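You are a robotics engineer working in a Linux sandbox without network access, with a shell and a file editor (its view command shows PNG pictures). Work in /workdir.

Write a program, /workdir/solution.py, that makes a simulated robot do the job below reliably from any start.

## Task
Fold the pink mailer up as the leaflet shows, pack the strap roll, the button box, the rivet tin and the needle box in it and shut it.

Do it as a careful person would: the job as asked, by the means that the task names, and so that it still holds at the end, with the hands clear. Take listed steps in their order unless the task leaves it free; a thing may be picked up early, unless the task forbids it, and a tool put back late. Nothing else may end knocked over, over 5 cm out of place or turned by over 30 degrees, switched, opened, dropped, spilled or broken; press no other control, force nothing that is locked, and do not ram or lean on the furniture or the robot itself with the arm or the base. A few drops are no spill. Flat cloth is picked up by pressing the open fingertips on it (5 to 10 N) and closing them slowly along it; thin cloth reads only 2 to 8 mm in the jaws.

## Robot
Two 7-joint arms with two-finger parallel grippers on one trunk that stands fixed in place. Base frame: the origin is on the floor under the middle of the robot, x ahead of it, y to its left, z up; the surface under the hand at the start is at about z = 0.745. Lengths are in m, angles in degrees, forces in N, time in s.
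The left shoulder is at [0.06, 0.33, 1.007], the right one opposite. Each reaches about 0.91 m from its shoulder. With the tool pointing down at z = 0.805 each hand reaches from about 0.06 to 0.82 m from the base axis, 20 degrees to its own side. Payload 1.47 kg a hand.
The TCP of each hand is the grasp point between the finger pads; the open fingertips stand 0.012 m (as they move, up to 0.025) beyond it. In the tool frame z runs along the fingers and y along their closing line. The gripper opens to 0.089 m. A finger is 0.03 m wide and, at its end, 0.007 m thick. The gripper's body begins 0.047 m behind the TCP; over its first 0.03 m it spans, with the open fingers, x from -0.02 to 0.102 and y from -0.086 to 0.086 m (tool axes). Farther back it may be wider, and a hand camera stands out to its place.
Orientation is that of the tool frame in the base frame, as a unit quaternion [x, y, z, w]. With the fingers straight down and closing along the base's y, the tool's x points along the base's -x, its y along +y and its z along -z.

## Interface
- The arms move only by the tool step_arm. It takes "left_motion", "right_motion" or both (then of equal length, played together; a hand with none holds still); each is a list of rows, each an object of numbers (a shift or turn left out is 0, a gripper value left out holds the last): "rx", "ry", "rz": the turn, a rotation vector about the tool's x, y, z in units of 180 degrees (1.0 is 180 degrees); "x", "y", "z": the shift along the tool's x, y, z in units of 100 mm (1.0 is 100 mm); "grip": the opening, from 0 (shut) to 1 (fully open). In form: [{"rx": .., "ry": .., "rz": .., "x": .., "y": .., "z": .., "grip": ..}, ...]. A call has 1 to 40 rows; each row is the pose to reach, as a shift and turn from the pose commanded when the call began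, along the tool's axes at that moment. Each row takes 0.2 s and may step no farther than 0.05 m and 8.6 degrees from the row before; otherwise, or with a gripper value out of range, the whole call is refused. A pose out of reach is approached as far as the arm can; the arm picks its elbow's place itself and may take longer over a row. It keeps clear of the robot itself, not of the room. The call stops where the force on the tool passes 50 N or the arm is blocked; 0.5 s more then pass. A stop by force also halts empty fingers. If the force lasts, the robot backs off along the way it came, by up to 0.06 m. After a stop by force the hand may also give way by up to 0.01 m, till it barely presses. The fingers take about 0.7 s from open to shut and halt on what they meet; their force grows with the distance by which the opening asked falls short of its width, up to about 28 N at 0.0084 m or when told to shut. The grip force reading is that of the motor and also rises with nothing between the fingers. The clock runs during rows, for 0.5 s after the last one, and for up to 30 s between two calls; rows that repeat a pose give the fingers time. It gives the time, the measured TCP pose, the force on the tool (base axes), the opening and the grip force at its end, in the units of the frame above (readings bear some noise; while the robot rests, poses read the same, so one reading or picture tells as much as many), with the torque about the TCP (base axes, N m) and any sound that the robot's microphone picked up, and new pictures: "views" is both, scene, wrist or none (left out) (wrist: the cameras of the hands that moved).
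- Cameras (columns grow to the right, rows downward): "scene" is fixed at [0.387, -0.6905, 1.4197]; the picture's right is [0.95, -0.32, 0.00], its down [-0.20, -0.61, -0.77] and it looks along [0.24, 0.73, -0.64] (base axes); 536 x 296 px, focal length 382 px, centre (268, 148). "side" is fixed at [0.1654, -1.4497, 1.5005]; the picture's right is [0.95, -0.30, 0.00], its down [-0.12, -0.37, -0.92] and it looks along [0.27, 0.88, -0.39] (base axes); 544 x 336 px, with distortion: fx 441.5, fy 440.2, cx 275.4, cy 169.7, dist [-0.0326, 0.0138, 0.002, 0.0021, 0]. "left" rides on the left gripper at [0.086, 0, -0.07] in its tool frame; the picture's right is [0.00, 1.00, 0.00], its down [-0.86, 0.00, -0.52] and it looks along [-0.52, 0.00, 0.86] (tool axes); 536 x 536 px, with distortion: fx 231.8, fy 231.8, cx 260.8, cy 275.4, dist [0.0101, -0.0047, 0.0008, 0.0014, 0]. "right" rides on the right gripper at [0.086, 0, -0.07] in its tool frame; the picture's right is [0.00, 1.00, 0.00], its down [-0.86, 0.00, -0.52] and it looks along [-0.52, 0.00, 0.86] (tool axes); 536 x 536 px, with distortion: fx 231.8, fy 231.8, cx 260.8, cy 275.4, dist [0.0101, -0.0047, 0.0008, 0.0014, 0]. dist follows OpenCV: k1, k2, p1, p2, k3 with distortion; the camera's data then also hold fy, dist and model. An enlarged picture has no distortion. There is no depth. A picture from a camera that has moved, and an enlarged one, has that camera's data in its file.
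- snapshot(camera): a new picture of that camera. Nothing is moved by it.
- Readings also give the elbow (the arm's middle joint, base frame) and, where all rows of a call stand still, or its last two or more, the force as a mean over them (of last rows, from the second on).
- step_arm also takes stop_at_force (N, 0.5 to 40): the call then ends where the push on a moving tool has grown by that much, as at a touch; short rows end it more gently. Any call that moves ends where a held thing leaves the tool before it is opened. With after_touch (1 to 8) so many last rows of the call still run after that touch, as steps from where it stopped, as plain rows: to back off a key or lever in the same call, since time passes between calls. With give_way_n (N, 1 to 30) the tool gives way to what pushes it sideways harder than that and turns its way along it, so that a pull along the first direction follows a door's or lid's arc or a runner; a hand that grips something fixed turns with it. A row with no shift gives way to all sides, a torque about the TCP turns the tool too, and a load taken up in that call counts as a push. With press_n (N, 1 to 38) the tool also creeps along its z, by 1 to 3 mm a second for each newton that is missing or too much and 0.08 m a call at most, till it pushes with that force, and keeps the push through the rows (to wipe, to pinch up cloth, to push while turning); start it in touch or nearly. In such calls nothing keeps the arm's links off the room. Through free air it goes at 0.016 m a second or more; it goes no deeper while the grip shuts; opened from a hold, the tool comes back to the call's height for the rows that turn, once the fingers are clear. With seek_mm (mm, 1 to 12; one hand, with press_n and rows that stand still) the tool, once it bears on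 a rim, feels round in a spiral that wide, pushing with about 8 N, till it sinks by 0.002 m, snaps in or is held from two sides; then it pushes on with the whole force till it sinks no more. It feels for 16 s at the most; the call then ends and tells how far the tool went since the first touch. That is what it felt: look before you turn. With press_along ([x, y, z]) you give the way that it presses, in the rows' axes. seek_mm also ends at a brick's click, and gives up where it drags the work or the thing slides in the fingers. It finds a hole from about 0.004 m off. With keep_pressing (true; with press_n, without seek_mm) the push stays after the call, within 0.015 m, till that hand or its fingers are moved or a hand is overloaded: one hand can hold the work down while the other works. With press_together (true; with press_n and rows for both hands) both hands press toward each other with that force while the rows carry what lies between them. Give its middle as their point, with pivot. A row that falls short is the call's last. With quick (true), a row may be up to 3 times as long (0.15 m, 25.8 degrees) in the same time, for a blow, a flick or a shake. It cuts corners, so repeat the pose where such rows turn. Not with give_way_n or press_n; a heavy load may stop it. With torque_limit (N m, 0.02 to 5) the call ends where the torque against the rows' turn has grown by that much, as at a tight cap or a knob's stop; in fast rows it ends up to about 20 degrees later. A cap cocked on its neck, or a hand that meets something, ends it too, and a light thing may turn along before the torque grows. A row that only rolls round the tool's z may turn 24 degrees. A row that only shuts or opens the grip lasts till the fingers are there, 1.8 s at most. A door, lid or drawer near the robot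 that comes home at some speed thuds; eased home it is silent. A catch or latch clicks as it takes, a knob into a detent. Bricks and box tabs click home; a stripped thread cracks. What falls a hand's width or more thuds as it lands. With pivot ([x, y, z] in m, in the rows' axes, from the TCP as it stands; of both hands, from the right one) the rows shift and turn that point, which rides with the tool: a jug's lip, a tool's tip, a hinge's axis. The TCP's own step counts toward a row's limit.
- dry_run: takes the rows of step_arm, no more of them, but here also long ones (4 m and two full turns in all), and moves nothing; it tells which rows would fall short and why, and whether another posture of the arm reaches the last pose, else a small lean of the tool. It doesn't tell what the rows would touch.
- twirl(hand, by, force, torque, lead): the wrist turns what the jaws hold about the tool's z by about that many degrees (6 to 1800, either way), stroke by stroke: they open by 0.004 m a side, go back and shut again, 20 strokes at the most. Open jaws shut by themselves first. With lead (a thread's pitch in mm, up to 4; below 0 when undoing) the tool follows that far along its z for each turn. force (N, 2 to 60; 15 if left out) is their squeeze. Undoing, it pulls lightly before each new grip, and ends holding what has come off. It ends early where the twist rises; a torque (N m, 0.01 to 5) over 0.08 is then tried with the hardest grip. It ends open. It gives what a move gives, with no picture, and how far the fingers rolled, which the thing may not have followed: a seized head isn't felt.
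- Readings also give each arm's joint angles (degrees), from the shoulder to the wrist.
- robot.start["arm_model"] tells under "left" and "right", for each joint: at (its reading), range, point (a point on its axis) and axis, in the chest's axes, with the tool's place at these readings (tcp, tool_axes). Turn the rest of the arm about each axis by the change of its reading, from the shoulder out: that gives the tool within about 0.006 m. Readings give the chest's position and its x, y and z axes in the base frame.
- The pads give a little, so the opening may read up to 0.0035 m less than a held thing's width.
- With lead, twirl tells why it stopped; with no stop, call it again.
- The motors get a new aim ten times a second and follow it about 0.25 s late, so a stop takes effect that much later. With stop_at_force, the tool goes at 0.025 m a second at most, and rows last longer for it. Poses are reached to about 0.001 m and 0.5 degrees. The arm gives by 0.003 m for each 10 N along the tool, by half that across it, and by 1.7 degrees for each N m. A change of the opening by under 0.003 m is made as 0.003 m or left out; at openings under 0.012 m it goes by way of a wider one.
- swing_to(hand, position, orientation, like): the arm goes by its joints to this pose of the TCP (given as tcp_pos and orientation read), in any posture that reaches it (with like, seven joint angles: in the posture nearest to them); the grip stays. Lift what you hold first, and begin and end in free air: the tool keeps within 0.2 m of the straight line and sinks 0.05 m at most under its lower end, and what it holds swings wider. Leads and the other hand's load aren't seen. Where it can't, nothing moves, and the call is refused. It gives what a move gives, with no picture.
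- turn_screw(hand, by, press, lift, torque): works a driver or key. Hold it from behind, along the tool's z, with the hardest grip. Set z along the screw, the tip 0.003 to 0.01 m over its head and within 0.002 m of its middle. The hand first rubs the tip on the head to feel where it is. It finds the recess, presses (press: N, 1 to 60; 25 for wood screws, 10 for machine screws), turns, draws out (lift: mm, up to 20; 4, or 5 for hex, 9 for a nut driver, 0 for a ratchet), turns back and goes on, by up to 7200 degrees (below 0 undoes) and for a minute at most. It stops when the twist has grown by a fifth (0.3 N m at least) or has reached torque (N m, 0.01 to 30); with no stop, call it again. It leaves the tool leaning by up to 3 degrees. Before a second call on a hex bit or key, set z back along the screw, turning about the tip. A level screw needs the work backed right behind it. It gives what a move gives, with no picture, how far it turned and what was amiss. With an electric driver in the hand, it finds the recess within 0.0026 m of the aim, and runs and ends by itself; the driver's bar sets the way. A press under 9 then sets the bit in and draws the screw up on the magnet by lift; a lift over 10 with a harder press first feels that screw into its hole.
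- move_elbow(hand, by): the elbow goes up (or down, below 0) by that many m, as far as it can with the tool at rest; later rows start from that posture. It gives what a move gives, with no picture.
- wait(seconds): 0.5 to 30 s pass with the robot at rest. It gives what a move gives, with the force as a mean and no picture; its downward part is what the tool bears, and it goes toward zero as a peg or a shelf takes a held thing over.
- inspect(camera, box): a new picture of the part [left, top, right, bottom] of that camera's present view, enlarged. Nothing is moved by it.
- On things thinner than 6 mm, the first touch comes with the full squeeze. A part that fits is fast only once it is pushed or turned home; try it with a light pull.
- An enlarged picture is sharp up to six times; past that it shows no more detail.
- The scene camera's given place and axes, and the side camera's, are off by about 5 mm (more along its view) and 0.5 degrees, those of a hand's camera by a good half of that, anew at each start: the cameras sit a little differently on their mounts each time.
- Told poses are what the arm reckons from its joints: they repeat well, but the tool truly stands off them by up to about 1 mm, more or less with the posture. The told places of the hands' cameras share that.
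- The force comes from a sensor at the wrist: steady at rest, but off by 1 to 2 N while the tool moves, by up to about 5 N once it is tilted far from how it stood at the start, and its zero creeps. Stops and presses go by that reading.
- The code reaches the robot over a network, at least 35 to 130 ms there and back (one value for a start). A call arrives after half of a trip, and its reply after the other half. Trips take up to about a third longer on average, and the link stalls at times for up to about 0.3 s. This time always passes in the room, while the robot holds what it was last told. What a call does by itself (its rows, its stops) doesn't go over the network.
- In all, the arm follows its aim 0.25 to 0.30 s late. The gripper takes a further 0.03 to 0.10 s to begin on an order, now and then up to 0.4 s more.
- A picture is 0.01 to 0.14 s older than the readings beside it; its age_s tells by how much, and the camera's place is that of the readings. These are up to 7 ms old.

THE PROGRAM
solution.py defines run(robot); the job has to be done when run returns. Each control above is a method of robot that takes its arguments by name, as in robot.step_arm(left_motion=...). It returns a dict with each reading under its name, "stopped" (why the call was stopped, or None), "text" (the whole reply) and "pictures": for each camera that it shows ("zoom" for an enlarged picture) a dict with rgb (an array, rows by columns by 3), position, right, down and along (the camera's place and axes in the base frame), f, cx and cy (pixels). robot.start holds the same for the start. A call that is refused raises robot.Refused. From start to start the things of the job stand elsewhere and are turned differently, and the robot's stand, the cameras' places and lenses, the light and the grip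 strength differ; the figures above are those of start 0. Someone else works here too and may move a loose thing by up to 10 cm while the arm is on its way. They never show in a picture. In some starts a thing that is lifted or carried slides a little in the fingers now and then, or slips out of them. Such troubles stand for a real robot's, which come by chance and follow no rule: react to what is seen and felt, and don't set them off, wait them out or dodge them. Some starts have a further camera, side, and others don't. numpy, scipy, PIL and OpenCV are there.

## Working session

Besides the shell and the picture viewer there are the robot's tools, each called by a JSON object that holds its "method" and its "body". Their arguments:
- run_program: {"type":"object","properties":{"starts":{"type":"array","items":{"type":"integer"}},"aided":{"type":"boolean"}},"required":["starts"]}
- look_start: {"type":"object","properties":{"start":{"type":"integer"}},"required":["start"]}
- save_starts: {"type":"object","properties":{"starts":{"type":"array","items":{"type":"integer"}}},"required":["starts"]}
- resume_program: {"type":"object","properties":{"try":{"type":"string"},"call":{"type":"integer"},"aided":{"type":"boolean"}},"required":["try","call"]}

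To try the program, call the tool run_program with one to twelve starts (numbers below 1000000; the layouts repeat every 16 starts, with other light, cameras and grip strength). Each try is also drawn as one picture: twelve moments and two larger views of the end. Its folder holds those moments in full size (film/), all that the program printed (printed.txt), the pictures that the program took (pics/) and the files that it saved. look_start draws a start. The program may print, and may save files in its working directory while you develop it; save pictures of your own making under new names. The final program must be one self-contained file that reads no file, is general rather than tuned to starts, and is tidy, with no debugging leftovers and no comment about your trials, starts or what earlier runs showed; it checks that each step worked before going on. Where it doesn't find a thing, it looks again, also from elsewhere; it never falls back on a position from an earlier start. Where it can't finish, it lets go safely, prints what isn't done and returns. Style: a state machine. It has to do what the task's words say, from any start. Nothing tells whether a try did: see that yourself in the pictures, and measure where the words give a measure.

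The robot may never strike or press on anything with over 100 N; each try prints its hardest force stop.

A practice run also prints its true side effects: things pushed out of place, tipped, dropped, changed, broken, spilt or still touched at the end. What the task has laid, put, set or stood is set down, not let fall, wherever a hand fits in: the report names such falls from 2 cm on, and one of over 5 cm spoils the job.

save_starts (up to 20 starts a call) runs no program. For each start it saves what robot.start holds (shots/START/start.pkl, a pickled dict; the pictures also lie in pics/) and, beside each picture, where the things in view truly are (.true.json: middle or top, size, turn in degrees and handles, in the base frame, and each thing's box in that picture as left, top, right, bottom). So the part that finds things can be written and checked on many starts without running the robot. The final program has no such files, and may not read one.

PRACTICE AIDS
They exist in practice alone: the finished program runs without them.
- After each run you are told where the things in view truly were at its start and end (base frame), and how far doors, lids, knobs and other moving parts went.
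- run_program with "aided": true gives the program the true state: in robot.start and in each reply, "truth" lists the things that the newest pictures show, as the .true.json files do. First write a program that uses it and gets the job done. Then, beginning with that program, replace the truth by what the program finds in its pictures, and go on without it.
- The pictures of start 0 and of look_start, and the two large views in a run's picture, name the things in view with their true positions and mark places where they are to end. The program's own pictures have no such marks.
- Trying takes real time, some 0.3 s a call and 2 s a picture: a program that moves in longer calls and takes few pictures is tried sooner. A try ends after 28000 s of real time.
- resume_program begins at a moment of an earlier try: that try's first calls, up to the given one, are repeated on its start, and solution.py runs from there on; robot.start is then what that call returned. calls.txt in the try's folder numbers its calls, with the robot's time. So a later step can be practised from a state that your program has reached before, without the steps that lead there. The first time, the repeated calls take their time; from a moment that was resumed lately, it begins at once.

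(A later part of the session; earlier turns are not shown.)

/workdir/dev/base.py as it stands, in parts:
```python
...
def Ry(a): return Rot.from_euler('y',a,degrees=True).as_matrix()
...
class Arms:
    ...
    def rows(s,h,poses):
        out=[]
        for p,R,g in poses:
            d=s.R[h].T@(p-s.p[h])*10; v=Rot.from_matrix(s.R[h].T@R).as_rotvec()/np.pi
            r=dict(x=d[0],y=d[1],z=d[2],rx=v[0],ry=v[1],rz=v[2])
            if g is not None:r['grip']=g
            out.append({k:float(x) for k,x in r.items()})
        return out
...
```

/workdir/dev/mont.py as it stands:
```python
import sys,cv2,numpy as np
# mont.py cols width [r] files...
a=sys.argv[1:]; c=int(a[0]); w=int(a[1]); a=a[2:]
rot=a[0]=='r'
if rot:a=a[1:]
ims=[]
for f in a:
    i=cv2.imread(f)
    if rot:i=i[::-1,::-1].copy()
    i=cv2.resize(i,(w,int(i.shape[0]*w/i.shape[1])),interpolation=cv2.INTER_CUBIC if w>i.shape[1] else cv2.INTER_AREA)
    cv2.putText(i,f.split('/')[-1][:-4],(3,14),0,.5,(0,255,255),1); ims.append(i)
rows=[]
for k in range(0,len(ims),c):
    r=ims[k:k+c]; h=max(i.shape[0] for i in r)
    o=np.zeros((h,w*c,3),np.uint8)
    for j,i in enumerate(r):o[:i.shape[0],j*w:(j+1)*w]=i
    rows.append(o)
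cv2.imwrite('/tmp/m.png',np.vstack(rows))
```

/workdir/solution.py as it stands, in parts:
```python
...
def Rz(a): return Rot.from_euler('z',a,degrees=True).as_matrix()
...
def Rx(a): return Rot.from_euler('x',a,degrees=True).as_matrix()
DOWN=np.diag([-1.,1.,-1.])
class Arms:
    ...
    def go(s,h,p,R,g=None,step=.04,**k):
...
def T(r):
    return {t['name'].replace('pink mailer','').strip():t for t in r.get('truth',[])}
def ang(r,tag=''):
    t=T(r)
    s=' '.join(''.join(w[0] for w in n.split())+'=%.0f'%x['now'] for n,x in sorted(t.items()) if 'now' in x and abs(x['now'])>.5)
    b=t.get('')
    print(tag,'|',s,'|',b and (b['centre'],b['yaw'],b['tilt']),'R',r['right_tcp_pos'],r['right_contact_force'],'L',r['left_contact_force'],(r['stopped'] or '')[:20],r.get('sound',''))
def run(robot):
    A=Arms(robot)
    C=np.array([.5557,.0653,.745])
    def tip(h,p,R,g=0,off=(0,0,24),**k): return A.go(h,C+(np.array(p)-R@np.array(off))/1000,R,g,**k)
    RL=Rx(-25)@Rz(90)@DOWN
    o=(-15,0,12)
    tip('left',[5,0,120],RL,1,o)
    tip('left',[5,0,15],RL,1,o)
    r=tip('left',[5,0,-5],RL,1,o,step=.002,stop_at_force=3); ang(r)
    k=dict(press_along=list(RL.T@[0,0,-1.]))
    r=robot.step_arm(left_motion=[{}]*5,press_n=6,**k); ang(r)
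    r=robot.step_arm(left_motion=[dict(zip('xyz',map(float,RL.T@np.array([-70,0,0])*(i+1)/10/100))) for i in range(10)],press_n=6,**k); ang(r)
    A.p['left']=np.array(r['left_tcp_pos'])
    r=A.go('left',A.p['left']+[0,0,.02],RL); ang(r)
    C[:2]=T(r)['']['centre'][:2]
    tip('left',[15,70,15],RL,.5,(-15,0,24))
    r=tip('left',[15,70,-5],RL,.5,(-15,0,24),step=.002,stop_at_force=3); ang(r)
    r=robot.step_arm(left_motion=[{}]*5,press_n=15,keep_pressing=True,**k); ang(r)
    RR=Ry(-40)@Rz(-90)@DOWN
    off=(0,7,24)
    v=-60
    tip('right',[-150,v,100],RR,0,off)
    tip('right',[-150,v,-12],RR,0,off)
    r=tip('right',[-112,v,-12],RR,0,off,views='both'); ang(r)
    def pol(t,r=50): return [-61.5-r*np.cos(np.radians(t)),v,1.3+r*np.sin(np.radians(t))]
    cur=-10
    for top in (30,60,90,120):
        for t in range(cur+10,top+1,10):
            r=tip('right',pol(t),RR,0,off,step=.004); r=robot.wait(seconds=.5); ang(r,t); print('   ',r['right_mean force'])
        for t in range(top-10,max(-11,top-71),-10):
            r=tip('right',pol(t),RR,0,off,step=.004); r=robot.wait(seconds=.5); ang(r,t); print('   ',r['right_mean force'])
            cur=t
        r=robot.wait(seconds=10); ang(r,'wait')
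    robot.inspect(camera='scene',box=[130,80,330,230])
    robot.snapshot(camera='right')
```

```bash
cd /workdir; head -24 runs/009_start0/printed.txt | cut -c1-200; ls runs/009_start0/pics; python3 dev/mont.py 3 536 runs/009_start0/pics/0[1-9]*.png runs/009_start0/pics/1*.png runs/009_start0/film/01*.png
```

```text
 |  | ([0.556, 0.065, 0.746], -90.0, 0) R [0.4421, -0.1381, 1.0578] [0.1, -0.3, 0.1] L [0.0, 0.0, -0.1] stopped in row 8 (le 
 |  | ([0.556, 0.065, 0.746], -90.0, 0) R [0.4419, -0.138, 1.0579] [0.1, -0.4, 0.1] L [-2.6, 1.1, 6.9]  
 |  | ([0.52, 0.065, 0.746], -89.0, 0) R [0.442, -0.138, 1.0578] [-0.2, -0.5, 0.0] L [2.1, 0.5, 4.2]  
 |  | ([0.519, 0.065, 0.746], -89.0, 0) R [0.4421, -0.1381, 1.0578] [-0.1, -0.3, 0.0] L [0.3, -0.3, -0.4]  
 |  | ([0.519, 0.065, 0.746], -89.0, 0) R [0.4421, -0.1381, 1.0578] [-0.1, -0.2, 0.2] L [0.1, 0.2, 0.6] stopped in row 7 (le 
 |  | ([0.519, 0.065, 0.746], -89.0, 0) R [0.4417, -0.1381, 1.058] [-0.1, -0.1, 0.0] L [-4.1, 1.1, 14.4]  
 |  | ([0.519, 0.065, 0.746], -89.0, 0) R [0.3767, 0.0049, 0.7468] [-15.8, -4.3, 5.0] L [-3.1, 1.1, 14.4]  
0 | fw=5 | ([0.521, 0.065, 0.746], -89.0, 0) R [0.3779, 0.0043, 0.7544] [-11.6, -1.3, -7.0] L [-2.1, 0.8, 15.5]  
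    [-11.55, -1.24, -6.89]
10 | fw=1 | ([0.524, 0.066, 0.746], -87.0, 0) R [0.3874, 0.0054, 0.7694] [-0.2, -0.3, 0.2] L [-2.3, 1.9, 15.9]  
    [-0.18, -0.36, 0.1]
20 | fw=1 | ([0.524, 0.066, 0.746], -87.0, 0) R [0.3901, 0.0053, 0.7775] [-0.3, -0.2, 0.1] L [-2.3, 2.0, 15.7]  
    [-0.36, -0.4, 0.13]
30 | fw=1 | ([0.525, 0.066, 0.746], -87.0, 0) R [0.3939, 0.0053, 0.7855] [0.1, -0.5, 0.0] L [-2.1, 1.8, 15.7]  
    [0.07, -0.55, -0.07]
20 | fw=1 | ([0.525, 0.065, 0.746], -87.0, 0) R [0.3896, 0.0052, 0.7781] [-0.2, -0.8, 0.3] L [-2.0, 1.7, 15.8]  
    [-0.13, -0.66, 0.2]
10 | fw=1 | ([0.525, 0.065, 0.746], -87.0, 0) R [0.388, 0.0052, 0.769] [-0.2, -0.5, 0.3] L [-2.2, 1.7, 15.8]  
    [-0.15, -0.49, 0.35]
0 |  | ([0.525, 0.065, 0.746], -87.0, 0) R [0.3877, 0.0052, 0.7666] [-2.1, -4.1, 14.1] L [-2.0, 1.6, 15.5]  
    [-1.99, -4.11, 14.15]
SHORT stopped in row 3 (left hand): the held thing left the tool; the commanded pose is now the measured one []
-10 |  | ([0.525, 0.065, 0.746], -87.0, 0) R [0.3873, 0.0057, 0.7667] [-1.7, -0.4, 2.5] L [-2.2, 0.8, 14.7]  
    [-1.57, -0.52, 2.4]
000_left.json
000_left.png
000_right.json
000_right.png
000_scene.json
000_scene.png
000_side.json
000_side.png
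015_right.json
015_right.png
015_scene.json
015_scene.png
154_zoom.json
154_zoom.png
155_right.json
155_right.png
```

View /tmp/m.png

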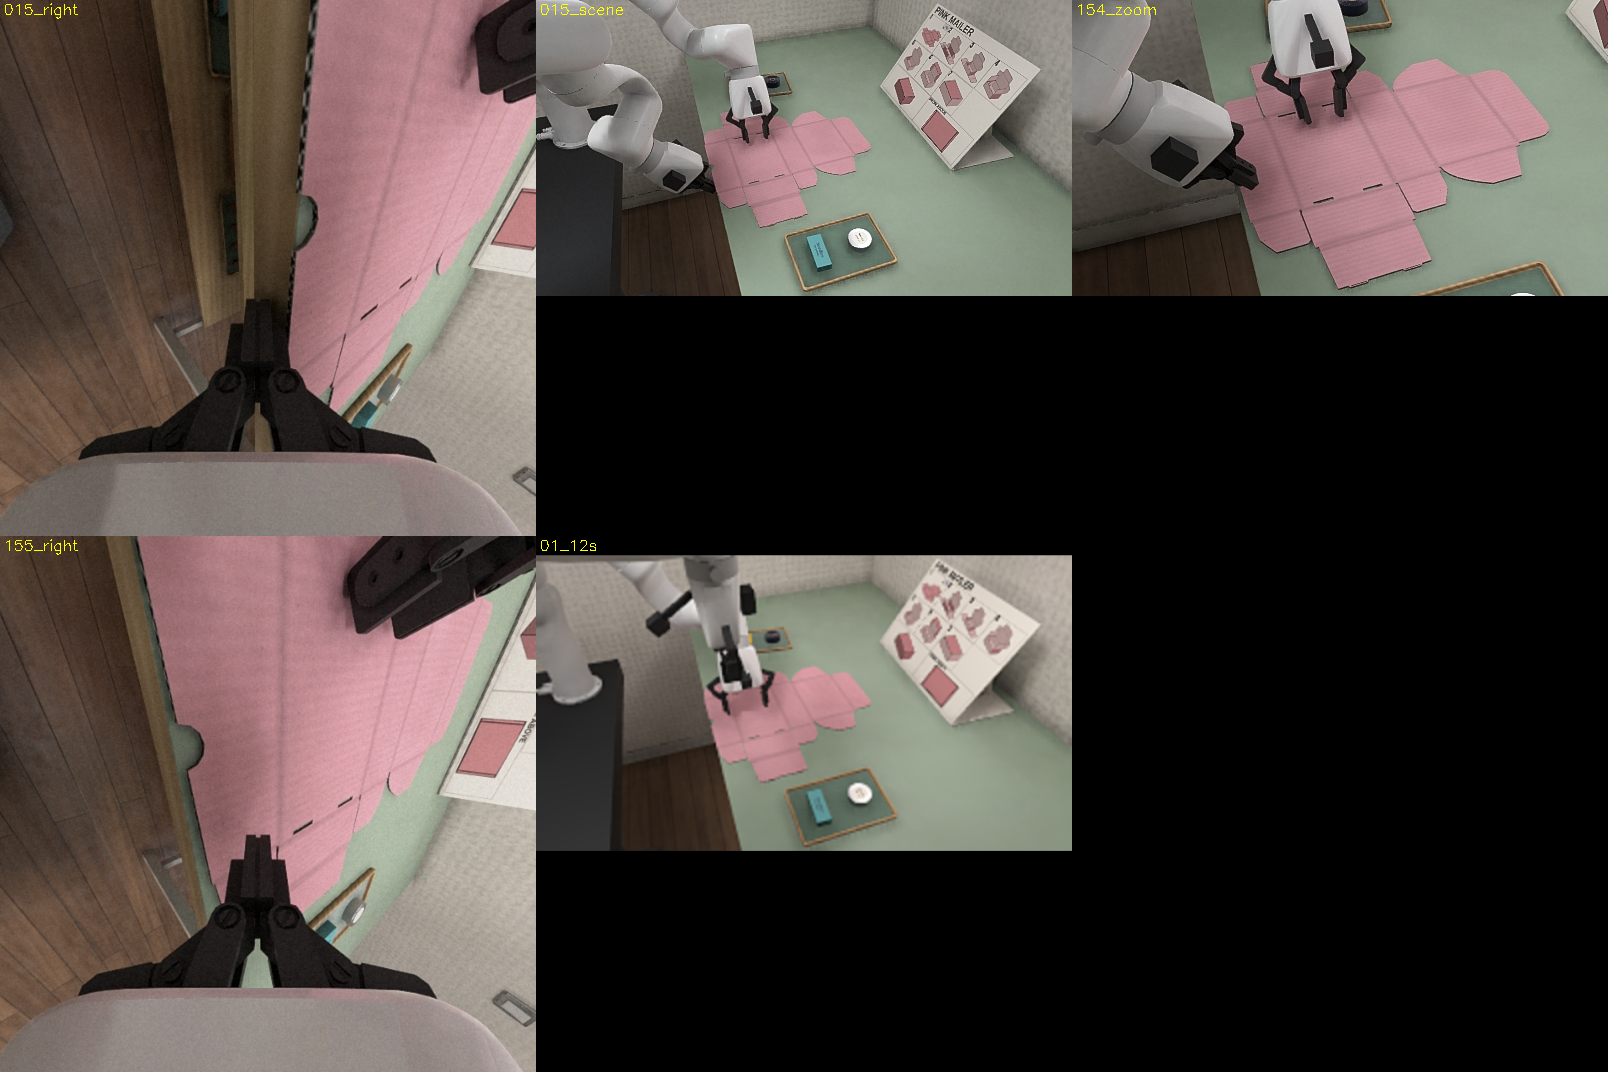

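```bash
cd /workdir; python3 - <<'E'
s=open('solution.py').read()
a=s.index("    RL=Rx(-25)"); b=s.index("    tip('left',[15,70,15]")
s=s[:a]+'''    RL=Rz(90)@DOWN
    o=(0,0,24)
    tip('left',[5,0,120],RL,.6,o)
    tip('left',[5,0,15],RL,.6,o)
    r=tip('left',[5,0,-5],RL,.6,o,step=.002,stop_at_force=3); ang(r)
    k=dict(press_along=list(RL.T@[0,0,-1.]))
    r=robot.step_arm(left_motion=[{}]*5,press_n=15,**k); ang(r)
    for i in range(3):
        d=(.48-T(r)['']['centre'][0])*1000
        r=robot.step_arm(left_motion=[dict(zip('xyz',map(float,RL.T@np.array([d,0,0])*(i+1)/10/100))) for i in range(10)],press_n=15,**k); ang(r,r['left_tcp_pos'])
    A.p['left']=np.array(r['left_tcp_pos'])
    r=A.go('left',A.p['left']+[0,0,.02],RL); ang(r)
    C[:2]=T(r)['']['centre'][:2]
    RL=Rx(-25)@Rz(90)@DOWN
    k=dict(press_along=list(RL.T@[0,0,-1.]))
'''+s[b:]
s=s.replace("r=robot.wait(seconds=.5); ang(r,t); print('   ',r['right_mean force'])","r=robot.wait(seconds=.5); print(t,T(r)['front wall']['now'],r['right_mean force'],T(r)['']['centre'],T(r)['']['tilt'])").replace("max(-11,top-71)","max(-1,top-71)")
open('solution.py','w').write(s)
E
```

```text
(no output)
```

{"method": "run_program", "body": {"starts": [0], "aided": true}}

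```text
start 0: the program ran to its end; ended at 186 s after 124 calls; force stops 0; side effects: order box is still touched; picture: runs/010_start0/film.png
truly, at the start (base frame, m): pink mailer middle [0.556, 0.065, 0.746], turned -90.0 degrees; strap roll middle [0.654, 0.399, 0.76], turned -93.0 degrees; pink mailer inside top [0.56, 0.065, 0.748], turned -90.0 degrees; button box middle [0.565, 0.408, 0.759], turned -99.0 degrees; rivet tin middle [0.653, -0.275, 0.759], turned -88.0 degrees; needle box middle [0.563, -0.274, 0.758], turned -93.0 degrees; pink mailer left front ear middle [0.464, 0.188, 0.746], turned to -0.0 degrees (shut 90.0, open 0.0); pink mailer front wall middle [0.463, 0.065, 0.746], turned to 0.0 degrees (shut 90.0, open 0.0); pink mailer left outer wall middle [0.556, 0.195, 0.746], turned to 0.0 degrees (shut 90.0, open 0.0); pink mailer left wall top middle [0.556, 0.23, 0.746], turned to 0.0 degrees (shut 90.0, open 0.0); pink mailer right front ear middle [0.464, -0.057, 0.746], turned to -0.0 degrees (shut 90.0, open 0.0); pink mailer left inner wall middle [0.556, 0.264, 0.746], turned to 0.0 degrees (shut 90.0, open 0.0); pink mailer right inner wall middle [0.555, -0.134, 0.746], turned to 0.0 degrees (shut 90.0, open 0.0); pink mailer right wall top middle [0.556, -0.1, 0.746], turned to 0.0 degrees (shut 90.0, open 0.0); pink mailer right outer wall middle [0.556, -0.065, 0.746], turned to 0.0 degrees (shut 90.0, open 0.0); pink mailer left back ear middle [0.647, 0.187, 0.746], turned to 0.0 degrees (shut 90.0, open 0.0)
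truly, at the end (base frame, m): pink mailer middle [0.491, 0.063, 0.746], turned -86.0 degrees; strap roll middle [0.654, 0.399, 0.76], turned -93.0 degrees; pink mailer inside top [0.495, 0.063, 0.748], turned -86.0 degrees; button box middle [0.565, 0.408, 0.759], turned -99.0 degrees; rivet tin middle [0.653, -0.275, 0.759], turned -88.0 degrees; needle box middle [0.563, -0.274, 0.758], turned -93.0 degrees; pink mailer left outer wall middle [0.482, 0.192, 0.747], turned to 0.6 degrees (shut 90.0, open 0.0); pink mailer front wall middle [0.4, 0.056, 0.755], turned to 16.4 degrees (shut 90.0, open 0.0); pink mailer right front ear middle [0.41, -0.066, 0.755], turned to 0.0 degrees (shut 90.0, open 0.0); pink mailer left back ear middle [0.574, 0.191, 0.747], turned to 1.2 degrees (shut 90.0, open 0.0); pink mailer back wall middle [0.584, 0.069, 0.746], turned to 0.0 degrees (shut 90.0, open 0.0); pink mailer left wall top middle [0.48, 0.227, 0.747], turned to -0.0 degrees (shut 90.0, open 0.0); pink mailer left front ear middle [0.392, 0.178, 0.755], turned to 0.6 degrees (shut 90.0, open 0.0); pink mailer left inner wall middle [0.477, 0.261, 0.748], turned to -0.0 degrees (shut 90.0, open 0.0); pink mailer right outer wall middle [0.5, -0.067, 0.747], turned to 0.0 degrees (shut 90.0, open 0.0); pink mailer left lid wing middle [0.668, 0.186, 0.747], turned to 1.2 degrees (shut 90.0, open 0.0)
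truly, parts that move: pink mailer left front ear turns from 90 (shut) to 0 (open) degrees: -0 at the start, -0 to 0.8 on the way, 0.6 at the end; pink mailer front wall turns from 90 (shut) to 0 (open) degrees: 0 at the start, 0 to 47.6 on the way, 16.4 at the end; pink mailer left outer wall turns from 90 (shut) to 0 (open) degrees: 0 at the start, 0 to 2.9 on the way, 0.6 at the end; pink mailer left wall top turns from 90 (shut) to 0 (open) degrees: 0 at the start, 0 to 0 on the way, -0 at the end; pink mailer right front ear turns from 90 (shut) to 0 (open) degrees: -0 at the start, -0 to 0.1 on the way, 0 at the end; pink mailer left inner wall turns from 90 (shut) to 0 (open) degrees: 0 at the start, 0 to 0 on the way, -0 at the end; pink mailer right inner wall turns from 90 (shut) to 0 (open) degrees: 0 at the start, 0 to 0 on the way, 0 at the end; pink mailer right wall top turns from 90 (shut) to 0 (open) degrees: 0 at the start, 0 to 0 on the way, -0 at the end
[0.491, 0.062, 0.746] 0
50 40.8 [-1.7, -2.28, -1.48] [0.491, 0.062, 0.746] 0
40 32.7 [-1.37, -1.1, -1.23] [0.491, 0.063, 0.746] 0
30 22.2 [-0.04, -0.5, 0.02] [0.491, 0.063, 0.746] 0
20 18.1 [0.22, -0.5, -0.04] [0.491, 0.063, 0.746] 0
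10 18.1 [-0.21, -0.54, -0.21] [0.491, 0.063, 0.746] 0
0 18.1 [-0.05, -0.19, 0.39] [0.491, 0.063, 0.746] 0
wait | fw=18 lbe=1 lfe=1 llw=1 low=1 | ([0.491, 0.063, 0.746], -86.0, 0) R [0.3494, 0.0028, 0.7604] [0.0, -0.1, 0.6] L [0.5, -0.3, 14.8]  
10 18.1 [0.0, -0.19, 0.17] [0.491, 0.063, 0.746] 0
20 18.1 [-0.09, -0.22, -0.05] [0.491, 0.063, 0.746] 0
30 21.2 [-0.41, -0.54, 0.34] [0.491, 0.063, 0.746] 0
40 21.3 [-0.24, 0.02, -0.08] [0.491, 0.063, 0.746] 0
50 21.3 [-0.17, 0.1, -0.04] [0.491, 0.063, 0.746] 0
60 21.3 [-0.1, -0.16, 0.03] [0.491, 0.063, 0.746] 0
70 21.3 [-0.12, -0.03, 0.1] [0.491, 0.063, 0.746] 0
80 21.3 [0.13, -0.21, -0.04] [0.491, 0.063, 0.746] 0
90 21.3 [-0.28, -0.27, 0.12] [0.491, 0.063, 0.746] 0
80 21.3 [0.15, 0.0, 0.36] [0.491, 0.063, 0.746] 0
70 21.3 [0.03, -0.18, 0.34] [0.491, 0.063, 0.746] 0
60 21.3 [-0.45, -0.24, 0.15] [0.491, 0.063, 0.746] 0
50 21.3 [-0.15, -0.16, 0.22] [0.491, 0.063, 0.746] 0
40 21.3 [-0.25, -0.22, 0.07] [0.491, 0.063, 0.746] 0
30 19.5 [-0.24, -0.3, 0.57] [0.491, 0.063, 0.746] 0
20 16.2 [-0.11, -0.25, 0.27] [0.491, 0.063, 0.746] 0
wait | fw=16 lbe=1 lfe=1 llw=1 low=1 | ([0.491, 0.063, 0.746], -86.0, 0) R [0.3521, 0.0025, 0.7779] [-0.2, -0.2, 0.3] L [0.6, 0.0, 14.7]  
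30 16.4 [-0.02, -0.45, 0.05] [0.491, 0.063, 0.746] 0
40 16.4 [-0.44, -0.54, 0.0] [0.491, 0.063, 0.746] 0
50 16.4 [-0.13, -0.33, 0.02] [0.491, 0.063, 0.746] 0
60 16.4 [-0.29, -0.42, 0.11] [0.491, 0.063, 0.746] 0
70 16.4 [-0.16, -0.28, -0.15] [0.491, 0.063, 0.746] 0
80 16.4 [-0.15, -0.18, 0.25] [0.491, 0.063, 0.746] 0
90 16.4 [-0.06, -0.4, -0.01] [0.491, 0.063, 0.746] 0
100 16.4 [-0.1, -0.1, -0.05] [0.491, 0.063, 0.746] 0
110 16.4 [-0.19, -0.42, 0.2] [0.491, 0.063, 0.746] 0
120 16.4 [-0.27, -0.39, -0.4] [0.491, 0.063, 0.746] 0
110 16.4 [-0.16, -0.08, -0.02] [0.491, 0.063, 0.746] 0
100 16.4 [-0.19, -0.09, -0.19] [0.491, 0.063, 0.746] 0
90 16.4 [0.01, -0.18, -0.11] [0.491, 0.063, 0.746] 0
80 16.4 [-0.16, -0.31, 0.1] [0.491, 0.063, 0.746] 0
70 16.4 [-0.2, -0.05, 0.0] [0.491, 0.063, 0.746] 0
60 16.4 [-0.07, 0.15, 0.15] [0.491, 0.063, 0.746] 0
50 16.4 [-0.03, -0.22, -0.18] [0.491, 0.063, 0.746] 0
wait | fw=16 lbe=1 lfe=1 llw=1 low=1 | ([0.491, 0.063, 0.746], -86.0, 0) R [0.3671, 0.0028, 0.7989] [-0.1, -0.3, -0.2] L [0.1, 0.2, 14.8]
```

```bash
cd /workdir; head -32 runs/010_start0/printed.txt | cut -c1-200
```

```text
 |  | ([0.556, 0.065, 0.746], -90.0, 0) R [0.442, -0.138, 1.0578] [-0.2, -0.1, 0.0] L [-0.2, 0.0, 0.6] stopped in row 10 (l 
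 |  | ([0.556, 0.065, 0.746], -90.0, 0) R [0.4417, -0.138, 1.058] [-0.1, 0.0, 0.0] L [-4.9, 1.9, 15.2]  
[0.4925, 0.0641, 0.7687] |  | ([0.519, 0.064, 0.746], -89.0, 0) R [0.4419, -0.138, 1.0578] [0.0, -0.2, 0.2] L [4.8, 0.7, 14.2]  
[0.452, 0.0638, 0.7685] |  | ([0.492, 0.063, 0.746], -89.0, 0) R [0.4419, -0.138, 1.0578] [-0.1, -0.3, -0.1] L [3.5, 0.3, 14.5]  
[0.4416, 0.0637, 0.7684] |  | ([0.485, 0.062, 0.746], -89.0, 0) R [0.4419, -0.1381, 1.0579] [0.1, -0.1, 0.0] L [5.2, 1.1, 15.4]  
SHORT stopped in row 1 (left hand): the held thing left the tool; the commanded pose is now the measured one []
 |  | ([0.482, 0.063, 0.747], -89.0, 0) R [0.4421, -0.1381, 1.0578] [-0.1, -0.3, -0.1] L [-0.5, -0.2, 0.5] stopped in row 1 (le 
 |  | ([0.482, 0.063, 0.746], -89.0, 0) R [0.442, -0.138, 1.0578] [0.1, 0.0, 0.3] L [0.1, 0.4, 0.6] stopped in row 9 (le 
 |  | ([0.482, 0.063, 0.746], -89.0, 0) R [0.4417, -0.1381, 1.0579] [-0.1, -0.1, 0.4] L [-4.2, 1.2, 14.6]  
 | fw=2 | ([0.486, 0.063, 0.746], -88.0, 0) R [0.3475, 0.0022, 0.7463] [-3.2, -1.2, -0.5] L [-1.7, 0.9, 13.4]  
0 12.9 [-2.11, -1.99, -3.5] [0.486, 0.063, 0.747] 0
10 16.8 [-1.61, -0.75, -3.78] [0.487, 0.063, 0.75] 2
20 23.2 [-1.35, -1.21, -3.44] [0.487, 0.063, 0.75] 2
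30 29.7 [-1.71, -0.68, -3.52] [0.488, 0.062, 0.751] 3
20 25.9 [-2.66, -1.71, -1.68] [0.488, 0.062, 0.746] 0
10 19.0 [-2.92, -1.37, -0.64] [0.488, 0.062, 0.746] 0
0 13.0 [-0.26, -0.29, -0.03] [0.488, 0.062, 0.746] 0
wait | fw=13 lbe=1 lfe=1 llw=1 low=1 | ([0.488, 0.062, 0.746], -87.0, 0) R [0.3491, 0.0032, 0.7607] [-0.2, -0.3, -0.1] L [-0.7, -0.1, 13.8]  
10 18.7 [-1.81, -0.22, -1.49] [0.488, 0.062, 0.746] 0
20 19.0 [-0.97, -0.24, -1.03] [0.488, 0.062, 0.746] 0
30 25.9 [-2.48, -1.43, -2.76] [0.489, 0.062, 0.746] 0
40 32.8 [-2.82, -1.56, -2.65] [0.489, 0.062, 0.746] 0
50 39.7 [-4.5, -2.09, -1.6] [0.49, 0.062, 0.746] 0
60 47.6 [-5.62, -3.57, 0.52] [0.491, 0.062, 0.746] 0
50 40.8 [-1.7, -2.28, -1.48] [0.491, 0.062, 0.746] 0
40 32.7 [-1.37, -1.1, -1.23] [0.491, 0.063, 0.746] 0
30 22.2 [-0.04, -0.5, 0.02] [0.491, 0.063, 0.746] 0
20 18.1 [0.22, -0.5, -0.04] [0.491, 0.063, 0.746] 0
10 18.1 [-0.21, -0.54, -0.21] [0.491, 0.063, 0.746] 0
0 18.1 [-0.05, -0.19, 0.39] [0.491, 0.063, 0.746] 0
wait | fw=18 lbe=1 lfe=1 llw=1 low=1 | ([0.491, 0.063, 0.746], -86.0, 0) R [0.3494, 0.0028, 0.7604] [0.0, -0.1, 0.6] L [0.5, -0.3, 14.8]  
10 18.1 [0.0, -0.19, 0.17] [0.491, 0.063, 0.746] 0
```

```bash
cd /workdir; head -12 runs/010_start0/calls.txt; cat >> dev/base.py <<'E'
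def play(A,h,ps,**k):
    for i in range(0,len(ps),40):
        c=ps[i:i+40]
        A.last=r=A.r.step_arm(**{h+'_motion':A.rows(h,c)},**k)
        A.p[h],A.R[h]=c[-1][:2]
        if r['stopped'] or 'out of reach' in r['text']:
            print('SHORT',r['stopped'],[l for l in r['text'].split('\n') if 'reach' in l])
            A.p[h]=np.array(r[h+'_tcp_pos']);A.R[h]=Rot.from_quat(r[h+'_orientation']).as_matrix()
            break
    return r
E
cat dev/base.py > solution.py; cat >> solution.py <<'E'
def run(robot):
    A=Arms(robot)
    A.go('left',A.p['left']+[0,0,.1],A.R['left'])
    r=A.go('left',[.45,.35,.95],A.R['left'],views='scene')
    C=np.array([*T(r)['']['centre'][:2],.745])
    def pose(p,R,off): return C+(np.array(p)-R@np.array(off))/1000
    v=-40
    def e(t): return np.array([-np.cos(np.radians(t)),0,np.sin(np.radians(t))])
    H=np.array([-61.5,v,1.3]); d=25
    def RT(t): return Ry(t-90)@Rz(-90)@DOWN
    def fork(t,tt,extra=0,d=d):
        w=2.6/np.cos(np.radians(tt-t))+d*np.tan(np.radians(tt-t))+extra
        return pose(H+62.5*e(t),RT(tt),(0,-w/2+1.3+extra/2,24.5-d)),RT(tt),(w/88.8 if w>3 else 0)
    p,R,g=fork(0,45,12)
    A.go('right',p+[-.04,0,.08],R,g)
    A.go('right',p+[-.04,0,0],R,g)
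    r=A.go('right',p,R,g,step=.01,views='wrist'); ang(r)
    r=play(A,'right',[fork(t,45) for t in range(0,46,5)],views='both'); ang(r)
    cur=45
    def show(r,t): print(t,T(r)['front wall']['now'],r['right_contact_force'],r['right_torque'],T(r)['']['centre'],T(r)['']['tilt'],r['right_width'])
    for top in (60,90,120,140):
        for t in range(cur+15,top+1,15):
            r=play(A,'right',[fork(a,a) for a in (t-10,t-5,t)]); show(r,t)
        cur=t
        for t in range(cur-10,max(30,cur-71),-10):
            r=play(A,'right',[fork(a,a) for a in (t+5,t)]); show(r,t)
        cur=t//5*5
        cur=t
    robot.inspect(camera='scene',box=[130,80,330,230])
E
```

```text
1 3.0 s step_arm
2 4.2 s step_arm
3 6.7 s step_arm
4 8.2 s step_arm
5 10.8 s step_arm
6 13.4 s step_arm
7 16.0 s step_arm
8 16.8 s step_arm
9 18.9 s step_arm
10 21.4 s step_arm
11 23.0 s step_arm
12 26.1 s step_arm
```

{"method": "resume_program", "body": {"try": "runs/010_start0", "call": 8, "aided": true}}

```text
start 0: the program ran to its end; ended at 67 s after 43 calls; force stops 0; side effects: order box front is still touched; picture: runs/011_start0/film.png
truly, at the start (base frame, m): pink mailer middle [0.556, 0.065, 0.746], turned -90.0 degrees; strap roll middle [0.654, 0.399, 0.76], turned -93.0 degrees; pink mailer inside top [0.56, 0.065, 0.748], turned -90.0 degrees; button box middle [0.565, 0.408, 0.759], turned -99.0 degrees; rivet tin middle [0.653, -0.275, 0.759], turned -88.0 degrees; needle box middle [0.563, -0.274, 0.758], turned -93.0 degrees; pink mailer left front ear middle [0.464, 0.188, 0.746], turned to -0.0 degrees (shut 90.0, open 0.0); pink mailer front wall middle [0.463, 0.065, 0.746], turned to 0.0 degrees (shut 90.0, open 0.0); pink mailer left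 outer wall middle [0.556, 0.195, 0.746], turned to 0.0 degrees (shut 90.0, open 0.0); pink mailer left wall top middle [0.556, 0.23, 0.746], turned to 0.0 degrees (shut 90.0, open 0.0); pink mailer right front ear middle [0.464, -0.057, 0.746], turned to -0.0 degrees (shut 90.0, open 0.0); pink mailer left inner wall middle [0.556, 0.264, 0.746], turned to 0.0 degrees (shut 90.0, open 0.0); pink mailer right inner wall middle [0.555, -0.134, 0.746], turned to 0.0 degrees (shut 90.0, open 0.0); pink mailer right wall top middle [0.556, -0.1, 0.746], turned to 0.0 degrees (shut 90.0, open 0.0); pink mailer right outer wall middle [0.556, -0.065, 0.746], turned to 0.0 degrees (shut 90.0, open 0.0); pink mailer left back ear middle [0.647, 0.187, 0.746], turned to 0.0 degrees (shut 90.0, open 0.0)
truly, at the end (base frame, m): pink mailer middle [0.481, 0.058, 0.747], turned -90.0 degrees; strap roll middle [0.654, 0.399, 0.76], turned -93.0 degrees; pink mailer inside top [0.485, 0.058, 0.748], turned -90.0 degrees; button box middle [0.565, 0.408, 0.759], turned -99.0 degrees; rivet tin middle [0.653, -0.275, 0.759], turned -88.0 degrees; needle box middle [0.563, -0.274, 0.758], turned -93.0 degrees; pink mailer front wall middle [0.403, 0.058, 0.773], turned to 59.7 degrees (shut 90.0, open 0.0); pink mailer right front ear middle [0.404, -0.064, 0.773], turned to 0.1 degrees (shut 90.0, open 0.0); pink mailer right outer wall middle [0.481, -0.072, 0.747], turned to 0.2 degrees (shut 90.0, open 0.0); pink mailer left front ear middle [0.404, 0.181, 0.773], turned to 0.1 degrees (shut 90.0, open 0.0); pink mailer right wall top middle [0.481, -0.107, 0.747], turned to -0.0 degrees (shut 90.0, open 0.0); pink mailer right inner wall middle [0.481, -0.141, 0.747], turned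 to 0.0 degrees (shut 90.0, open 0.0); pink mailer left outer wall middle [0.481, 0.188, 0.747], turned to 0.1 degrees (shut 90.0, open 0.0); pink mailer back wall middle [0.574, 0.058, 0.747], turned to -0.0 degrees (shut 90.0, open 0.0); pink mailer right back ear middle [0.572, -0.064, 0.747], turned to 0.3 degrees (shut 90.0, open 0.0); pink mailer left inner wall middle [0.481, 0.257, 0.747], turned to 0.0 degrees (shut 90.0, open 0.0)
truly, parts that move: pink mailer left front ear turns from 90 (shut) to 0 (open) degrees: -0 at the start, -0 to 0.1 on the way, 0.1 at the end; pink mailer front wall turns from 90 (shut) to 0 (open) degrees: 0 at the start, 0 to 129.6 on the way, 59.7 at the end; pink mailer left outer wall turns from 90 (shut) to 0 (open) degrees: 0 at the start, 0 to 0.3 on the way, 0.1 at the end; pink mailer left wall top turns from 90 (shut) to 0 (open) degrees: 0 at the start, 0 to 0 on the way, -0 at the end; pink mailer right front ear turns from 90 (shut) to 0 (open) degrees: -0 at the start, -0 to 0.1 on the way, 0.1 at the end; pink mailer left inner wall turns from 90 (shut) to 0 (open) degrees: 0 at the start, 0 to 0 on the way, 0 at the end; pink mailer right inner wall turns from 90 (shut) to 0 (open) degrees: 0 at the start, 0 to 0 on the way, 0 at the end; pink mailer right wall top turns from 90 (shut) to 0 (open) degrees: 0 at the start, 0 to 0 on the way, -0 at the end
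1.4 [-1.1, -0.7, 1.6] [0.16, -0.28, 0.05] [0.483, 0.06, 0.747] 1 0.0037
70 66.9 [-0.2, 0.3, 2.0] [-0.16, -0.22, 0.02] [0.483, 0.06, 0.747] 0 0.0037
85 83.1 [0.0, -1.2, 1.6] [-0.14, -0.27, -0.06] [0.483, 0.06, 0.747] 0 0.0033
75 74.0 [-0.2, -0.7, 1.0] [0.05, -0.12, -0.02] [0.482, 0.06, 0.747] 0 0.003
65 64.3 [-0.6, -0.1, 0.8] [0.0, -0.15, 0.02] [0.482, 0.06, 0.747] 0 0.003
55 54.5 [-0.1, -0.1, 0.4] [0.1, -0.05, 0.05] [0.482, 0.059, 0.747] 0 0.003
45 44.6 [0.0, -0.5, 0.3] [0.05, -0.05, 0.01] [0.482, 0.059, 0.747] 0 0.003
35 34.7 [-0.4, -0.9, 0.6] [0.06, -0.08, 0.06] [0.482, 0.06, 0.747] 0 0.003
50 49.0 [0.0, -0.6, 0.6] [0.15, -0.13, 0.01] [0.482, 0.059, 0.747] 0 0.003
65 64.1 [0.4, -0.4, 0.5] [-0.05, -0.16, 0.04] [0.482, 0.059, 0.747] 0 0.003
80 78.7 [-0.6, -1.0, 3.3] [-0.09, -0.18, -0.07] [0.482, 0.059, 0.746] 0 0.0033
95 94.1 [-0.3, -1.2, 2.3] [-0.25, -0.21, -0.09] [0.482, 0.059, 0.747] 0 0.0033
110 109.4 [-0.3, -0.9, 3.6] [-0.07, -0.07, -0.02] [0.481, 0.059, 0.746] 0 0.003
100 99.5 [0.0, 0.5, 1.3] [0.0, -0.09, 0.04] [0.481, 0.059, 0.747] 0 0.003
90 89.5 [0.0, 0.2, 1.4] [0.0, -0.08, 0.07] [0.481, 0.059, 0.747] 0 0.003
80 79.8 [0.7, -0.3, 1.8] [0.01, -0.02, -0.03] [0.481, 0.059, 0.746] 0 0.003
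70 69.7 [-0.5, -1.0, 0.9] [0.21, -0.07, 0.02] [0.482, 0.058, 0.747] 0 0.003
60 59.8 [-0.2, -0.4, 0.5] [0.17, -0.06, 0.06] [0.481, 0.059, 0.747] 0 0.003
50 49.9 [0.2, -1.2, 2.2] [0.2, -0.08, 0.06] [0.482, 0.058, 0.747] 0 0.0033
40 39.9 [0.4, -0.3, 1.9] [0.16, -0.04, 0.08] [0.482, 0.058, 0.747] 0 0.0033
55 54.8 [-0.8, -0.8, 2.4] [0.25, -0.05, 0.06] [0.481, 0.059, 0.747] 0 0.0033
70 69.5 [-0.3, -1.3, 1.9] [0.09, -0.08, 0.01] [0.481, 0.059, 0.747] 0 0.003
85 84.4 [-0.2, -0.7, 1.5] [0.1, -0.08, -0.01] [0.481, 0.059, 0.746] 0 0.003
100 99.5 [0.1, -0.2, 2.0] [-0.2, -0.09, -0.03] [0.48, 0.059, 0.747] 0 0.003
115 114.4 [-0.5, -0.7, 3.2] [0.01, -0.02, -0.02] [0.481, 0.058, 0.746] 0 0.003
130 129.6 [0.9, 0.0, 2.0] [-0.1, 0.0, -0.02] [0.481, 0.058, 0.746] 0 0.0033
120 119.8 [0.3, 1.1, 3.1] [0.03, 0.02, 0.0] [0.48, 0.058, 0.746] 0 0.003
110 109.8 [0.6, 0.1, 1.7] [0.05, -0.01, 0.0] [0.48, 0.058, 0.746] 0 0.003
100 99.8 [0.4, -0.5, 0.7] [0.17, -0.05, -0.05] [0.48, 0.059, 0.747] 0 0.003
90 90.0 [0.5, -0.1, 0.4] [0.08, -0.04, 0.0] [0.48, 0.059, 0.747] 0 0.003
80 79.8 [-0.4, 0.2, 1.4] [0.03, -0.03, -0.01] [0.481, 0.058, 0.747] 0 0.003
70 69.9 [-0.1, -0.4, -0.3] [0.05, -0.03, -0.04] [0.481, 0.058, 0.747] 0 0.003
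60 59.7 [-0.1, -0.8, 1.5] [0.08, 0.02, 0.02] [0.481, 0.058, 0.747] 0 0.003
```

```bash
cd /workdir; head -8 runs/011_start0/printed.txt | cut -c1-200; sed -n 8,18p runs/011_start0/calls.txt; python3 - <<'E'
s=open('solution.py').read()
a=s.index("    for top in (60,90,120,140)")
s=s[:a]+'''    for top,hold in ((60,0),(75,0),(90,0),(90,20),(105,0),(120,0),(135,0),(135,0),(150,0)):
        r=play(A,'right',[fork(a,a) for a in np.linspace(cur,top,int(abs(top-cur)/5)+2)[1:]]); show(r,top)
        if hold: robot.wait(seconds=hold)
        cur=max(40,top-40)
        r=play(A,'right',[fork(a,a)[:2]+(min(.8,(top-a)/40),) for a in np.linspace(top,cur,10)[1:]]); show(r,'open')
        show(robot.wait(seconds=10),'10s')
        cur=max(40,T(r)['front wall']['now']); 
        A.go('right',*fork(cur,cur)[:2]);A.go('right',*fork(cur,cur))
        C[:2]=T(A.last)['']['centre'][:2]
'''
open('solution.py','w').write(s)
E
```

```text
 |  | ([0.482, 0.063, 0.747], -89.0, 0) R [0.3672, 0.0232, 0.7546] [-0.3, -0.2, 0.1] L [0.4501, 0.35, 0.9497] [-0.1, -0.1, 0.1]  
 | bw=3 fw=31 | ([0.487, 0.061, 0.75], -90.0, 3) R [0.3757, 0.0231, 0.7907] [-0.8, -0.2, 1.5] L [0.45, 0.3501, 0.9497] [-0.1, 0.1, 0.2]  
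60 51.2 [0.3, -0.7, 1.6] [0.02, -0.35, -0.02] [0.488, 0.06, 0.748] 2 0.0052
50 47.8 [-0.1, -0.6, 1.0] [0.03, -0.28, 0.03] [0.483, 0.06, 0.747] 0 0.0033
40 39.0 [0.2, -0.8, 0.4] [0.06, -0.16, 0.05] [0.482, 0.059, 0.747] 0 0.003
55 51.4 [-1.1, -0.7, 1.6] [0.16, -0.28, 0.05] [0.483, 0.06, 0.747] 1 0.0037
70 66.9 [-0.2, 0.3, 2.0] [-0.16, -0.22, 0.02] [0.483, 0.06, 0.747] 0 0.0037
85 83.1 [0.0, -1.2, 1.6] [-0.14, -0.27, -0.06] [0.483, 0.06, 0.747] 0 0.0033
8 16.8 s step_arm
9 18.0 s step_arm
10 20.1 s step_arm
11 23.3 s step_arm
12 24.5 s step_arm
13 25.8 s step_arm
14 28.6 s step_arm
15 29.8 s step_arm
16 30.8 s step_arm
17 31.8 s step_arm
18 32.9 s step_arm
```

{"method": "resume_program", "body": {"try": "runs/010_start0", "call": 8, "aided": true}}

```text
start 0: the program crashed; ended at 122 s after 29 calls; force stops 0; side effects: none; picture: runs/012_start0/film.png
truly, at the start (base frame, m): pink mailer middle [0.556, 0.065, 0.746], turned -90.0 degrees; strap roll middle [0.654, 0.399, 0.76], turned -93.0 degrees; pink mailer inside top [0.56, 0.065, 0.748], turned -90.0 degrees; button box middle [0.565, 0.408, 0.759], turned -99.0 degrees; rivet tin middle [0.653, -0.275, 0.759], turned -88.0 degrees; needle box middle [0.563, -0.274, 0.758], turned -93.0 degrees; pink mailer left front ear middle [0.464, 0.188, 0.746], turned to -0.0 degrees (shut 90.0, open 0.0); pink mailer front wall middle [0.463, 0.065, 0.746], turned to 0.0 degrees (shut 90.0, open 0.0); pink mailer left outer wall middle [0.556, 0.195, 0.746], turned to 0.0 degrees (shut 90.0, open 0.0); pink mailer left wall top middle [0.556, 0.23, 0.746], turned to 0.0 degrees (shut 90.0, open 0.0); pink mailer right front ear middle [0.464, -0.057, 0.746], turned to -0.0 degrees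 (shut 90.0, open 0.0); pink mailer left inner wall middle [0.556, 0.264, 0.746], turned to 0.0 degrees (shut 90.0, open 0.0); pink mailer right inner wall middle [0.555, -0.134, 0.746], turned to 0.0 degrees (shut 90.0, open 0.0); pink mailer right wall top middle [0.556, -0.1, 0.746], turned to 0.0 degrees (shut 90.0, open 0.0); pink mailer right outer wall middle [0.556, -0.065, 0.746], turned to 0.0 degrees (shut 90.0, open 0.0); pink mailer left back ear middle [0.647, 0.187, 0.746], turned to 0.0 degrees (shut 90.0, open 0.0)
truly, at the end (base frame, m): pink mailer middle [0.631, 0.054, 0.746], turned -89.0 degrees; strap roll middle [0.654, 0.399, 0.76], turned -93.0 degrees; pink mailer inside top [0.635, 0.054, 0.748], turned -89.0 degrees; button box middle [0.565, 0.408, 0.759], turned -99.0 degrees; rivet tin middle [0.653, -0.275, 0.759], turned -88.0 degrees; needle box middle [0.563, -0.274, 0.758], turned -93.0 degrees; pink mailer front wall middle [0.542, 0.052, 0.761], turned to 27.4 degrees (shut 90.0, open 0.0); pink mailer right front ear middle [0.545, -0.07, 0.76], turned to 0.1 degrees (shut 90.0, open 0.0); pink mailer right outer wall middle [0.633, -0.076, 0.747], turned to 0.3 degrees (shut 90.0, open 0.0); pink mailer left front ear middle [0.54, 0.175, 0.76], turned to 0.1 degrees (shut 90.0, open 0.0); pink mailer right wall top middle [0.634, -0.111, 0.747], turned to 0.0 degrees (shut 90.0, open 0.0); pink mailer left outer wall middle [0.629, 0.184, 0.747], turned to 0.1 degrees (shut 90.0, open 0.0); pink mailer right inner wall middle [0.635, -0.145, 0.747], turned to 0.0 degrees (shut 90.0, open 0.0); pink mailer back wall middle [0.724, 0.056, 0.747], turned to 0.0 degrees (shut 90.0, open 0.0); pink mailer right back ear middle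 [0.725, -0.067, 0.747], turned to 1.1 degrees (shut 90.0, open 0.0); pink mailer left wall top middle [0.628, 0.219, 0.747], turned to -0.0 degrees (shut 90.0, open 0.0)
truly, parts that move: pink mailer left front ear turns from 90 (shut) to 0 (open) degrees: -0 at the start, -0 to 0.1 on the way, 0.1 at the end; pink mailer front wall turns from 90 (shut) to 0 (open) degrees: 0 at the start, 0 to 60.5 on the way, 27.4 at the end; pink mailer left outer wall turns from 90 (shut) to 0 (open) degrees: 0 at the start, -0.3 to 0.1 on the way, 0.1 at the end; pink mailer left wall top turns from 90 (shut) to 0 (open) degrees: 0 at the start, 0 to 0 on the way, -0 at the end; pink mailer right front ear turns from 90 (shut) to 0 (open) degrees: -0 at the start, -0 to 0.1 on the way, 0.1 at the end; pink mailer left inner wall turns from 90 (shut) to 0 (open) degrees: 0 at the start, 0 to 0 on the way, 0 at the end; pink mailer right inner wall turns from 90 (shut) to 0 (open) degrees: 0 at the start, 0 to 0 on the way, 0 at the end; pink mailer right wall top turns from 90 (shut) to 0 (open) degrees: 0 at the start, 0 to 0 on the way, 0 at the end
 |  | ([0.482, 0.063, 0.747], -89.0, 0) R [0.3672, 0.0227, 0.755] [-0.3, -0.4, -0.1] L [0.4501, 0.3501, 0.9497] [-0.2, -0.1, 0.0]  
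 | bw=2 fw=36 | ([0.486, 0.061, 0.749], -90.0, 2) R [0.3763, 0.0228, 0.7909] [-0.5, -0.4, 2.1] L [0.45, 0.3501, 0.9497] [-0.2, -0.1, 0.0]  
60 56.5 [-0.9, -1.0, 1.7] [0.05, -0.29, -0.03] [0.484, 0.061, 0.747] 1 0.0037
open 25.4 [0.0, -0.4, -0.1] [0.02, -0.02, 0.06] [0.495, 0.061, 0.747] 0 0.0448
10s 25.4 [0.0, -0.4, -0.1] [0.03, -0.01, 0.06] [0.495, 0.061, 0.747] 0 0.0448
75 60.5 [-2.8, -0.8, 9.0] [-0.16, -0.33, -0.04] [0.512, 0.061, 0.746] 0 0.0056
open 27.3 [-0.1, -0.3, 0.2] [0.02, 0.02, 0.04] [0.537, 0.058, 0.747] 0 0.071
10s 27.3 [0.0, -0.2, 0.1] [0.01, 0.01, 0.03] [0.537, 0.058, 0.747] 0 0.0707
90 24.2 [0.2, -0.5, -0.2] [0.07, 0.04, -0.01] [0.566, 0.058, 0.747] 0 0.0
open 24.2 [0.1, -0.4, -0.2] [0.03, -0.01, 0.03] [0.566, 0.058, 0.747] 0 0.071
10s 24.2 [0.2, -0.3, -0.1] [0.03, 0.0, 0.02] [0.566, 0.058, 0.747] 0 0.071
90 20.1 [0.0, -0.4, 0.0] [0.07, 0.01, 0.01] [0.588, 0.059, 0.747] 0 0.0
open 20.1 [-0.4, -0.2, 0.0] [0.01, -0.02, 0.01] [0.588, 0.059, 0.747] 0 0.0718
10s 20.1 [-0.4, -0.3, 0.2] [0.02, -0.02, 0.02] [0.588, 0.059, 0.747] 0 0.0718
SHORT stopped in row 10 (right hand): the held thing left the tool; the commanded pose is now the measured one []
105 27.4 [-0.2, 0.1, -0.2] [-0.02, -0.02, -0.01] [0.631, 0.054, 0.746] 0 0.0
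Traceback (most recent call last):
  File "solution.py", line 79, in run
    r=play(A,'right',[fork(a,a)[:2]+(min(.8,(top-a)/40),) for a in np.linspace(top,cur,10)[1:]]); show(r,'open')
  File "solution.py", line 48, in play
    A.last=r=A.r.step_arm(**{h+'_motion':A.rows(h,c)},**k)
             ~~~~~~~~~~~~^^^^^^^^^^^^^^^^^^^^^^^^^^^^^^^^^
Refused: row 1 steps farther than a row can; nothing moved
```

```bash
cd /workdir; python3 - <<'E'
s=open('solution.py').read()
a=s.index("    for top,hold in")
s=s[:a]+'''    def arc(a0,a1): return play(A,'right',[fork(a,a) for a in np.linspace(a0,a1,int(abs(a1-a0)/5)+2)[1:]])
    for top,hold in ((75,0),(90,0),(90,20),(105,0),(120,0),(135,0),(135,0),(150,0)):
        r=arc(cur,top); show(r,top)
        if hold: robot.wait(seconds=hold)
        cur=max(40,top-42)
        show(arc(top,cur),'back')
        r=A.go('right',*fork(cur,cur)[:2],.9); show(r,'open')
        r=robot.wait(seconds=10); show(r,'10s')
        C[:2]=T(r)['']['centre'][:2]
        cur=max(40,T(r)['front wall']['now']); 
        A.go('right',*fork(cur,cur)[:2],step=.005);A.go('right',*fork(cur,cur)); A.go('right',*fork(cur,cur))
'''
open('solution.py','w').write(s)
E
```

```text
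(no output)
```

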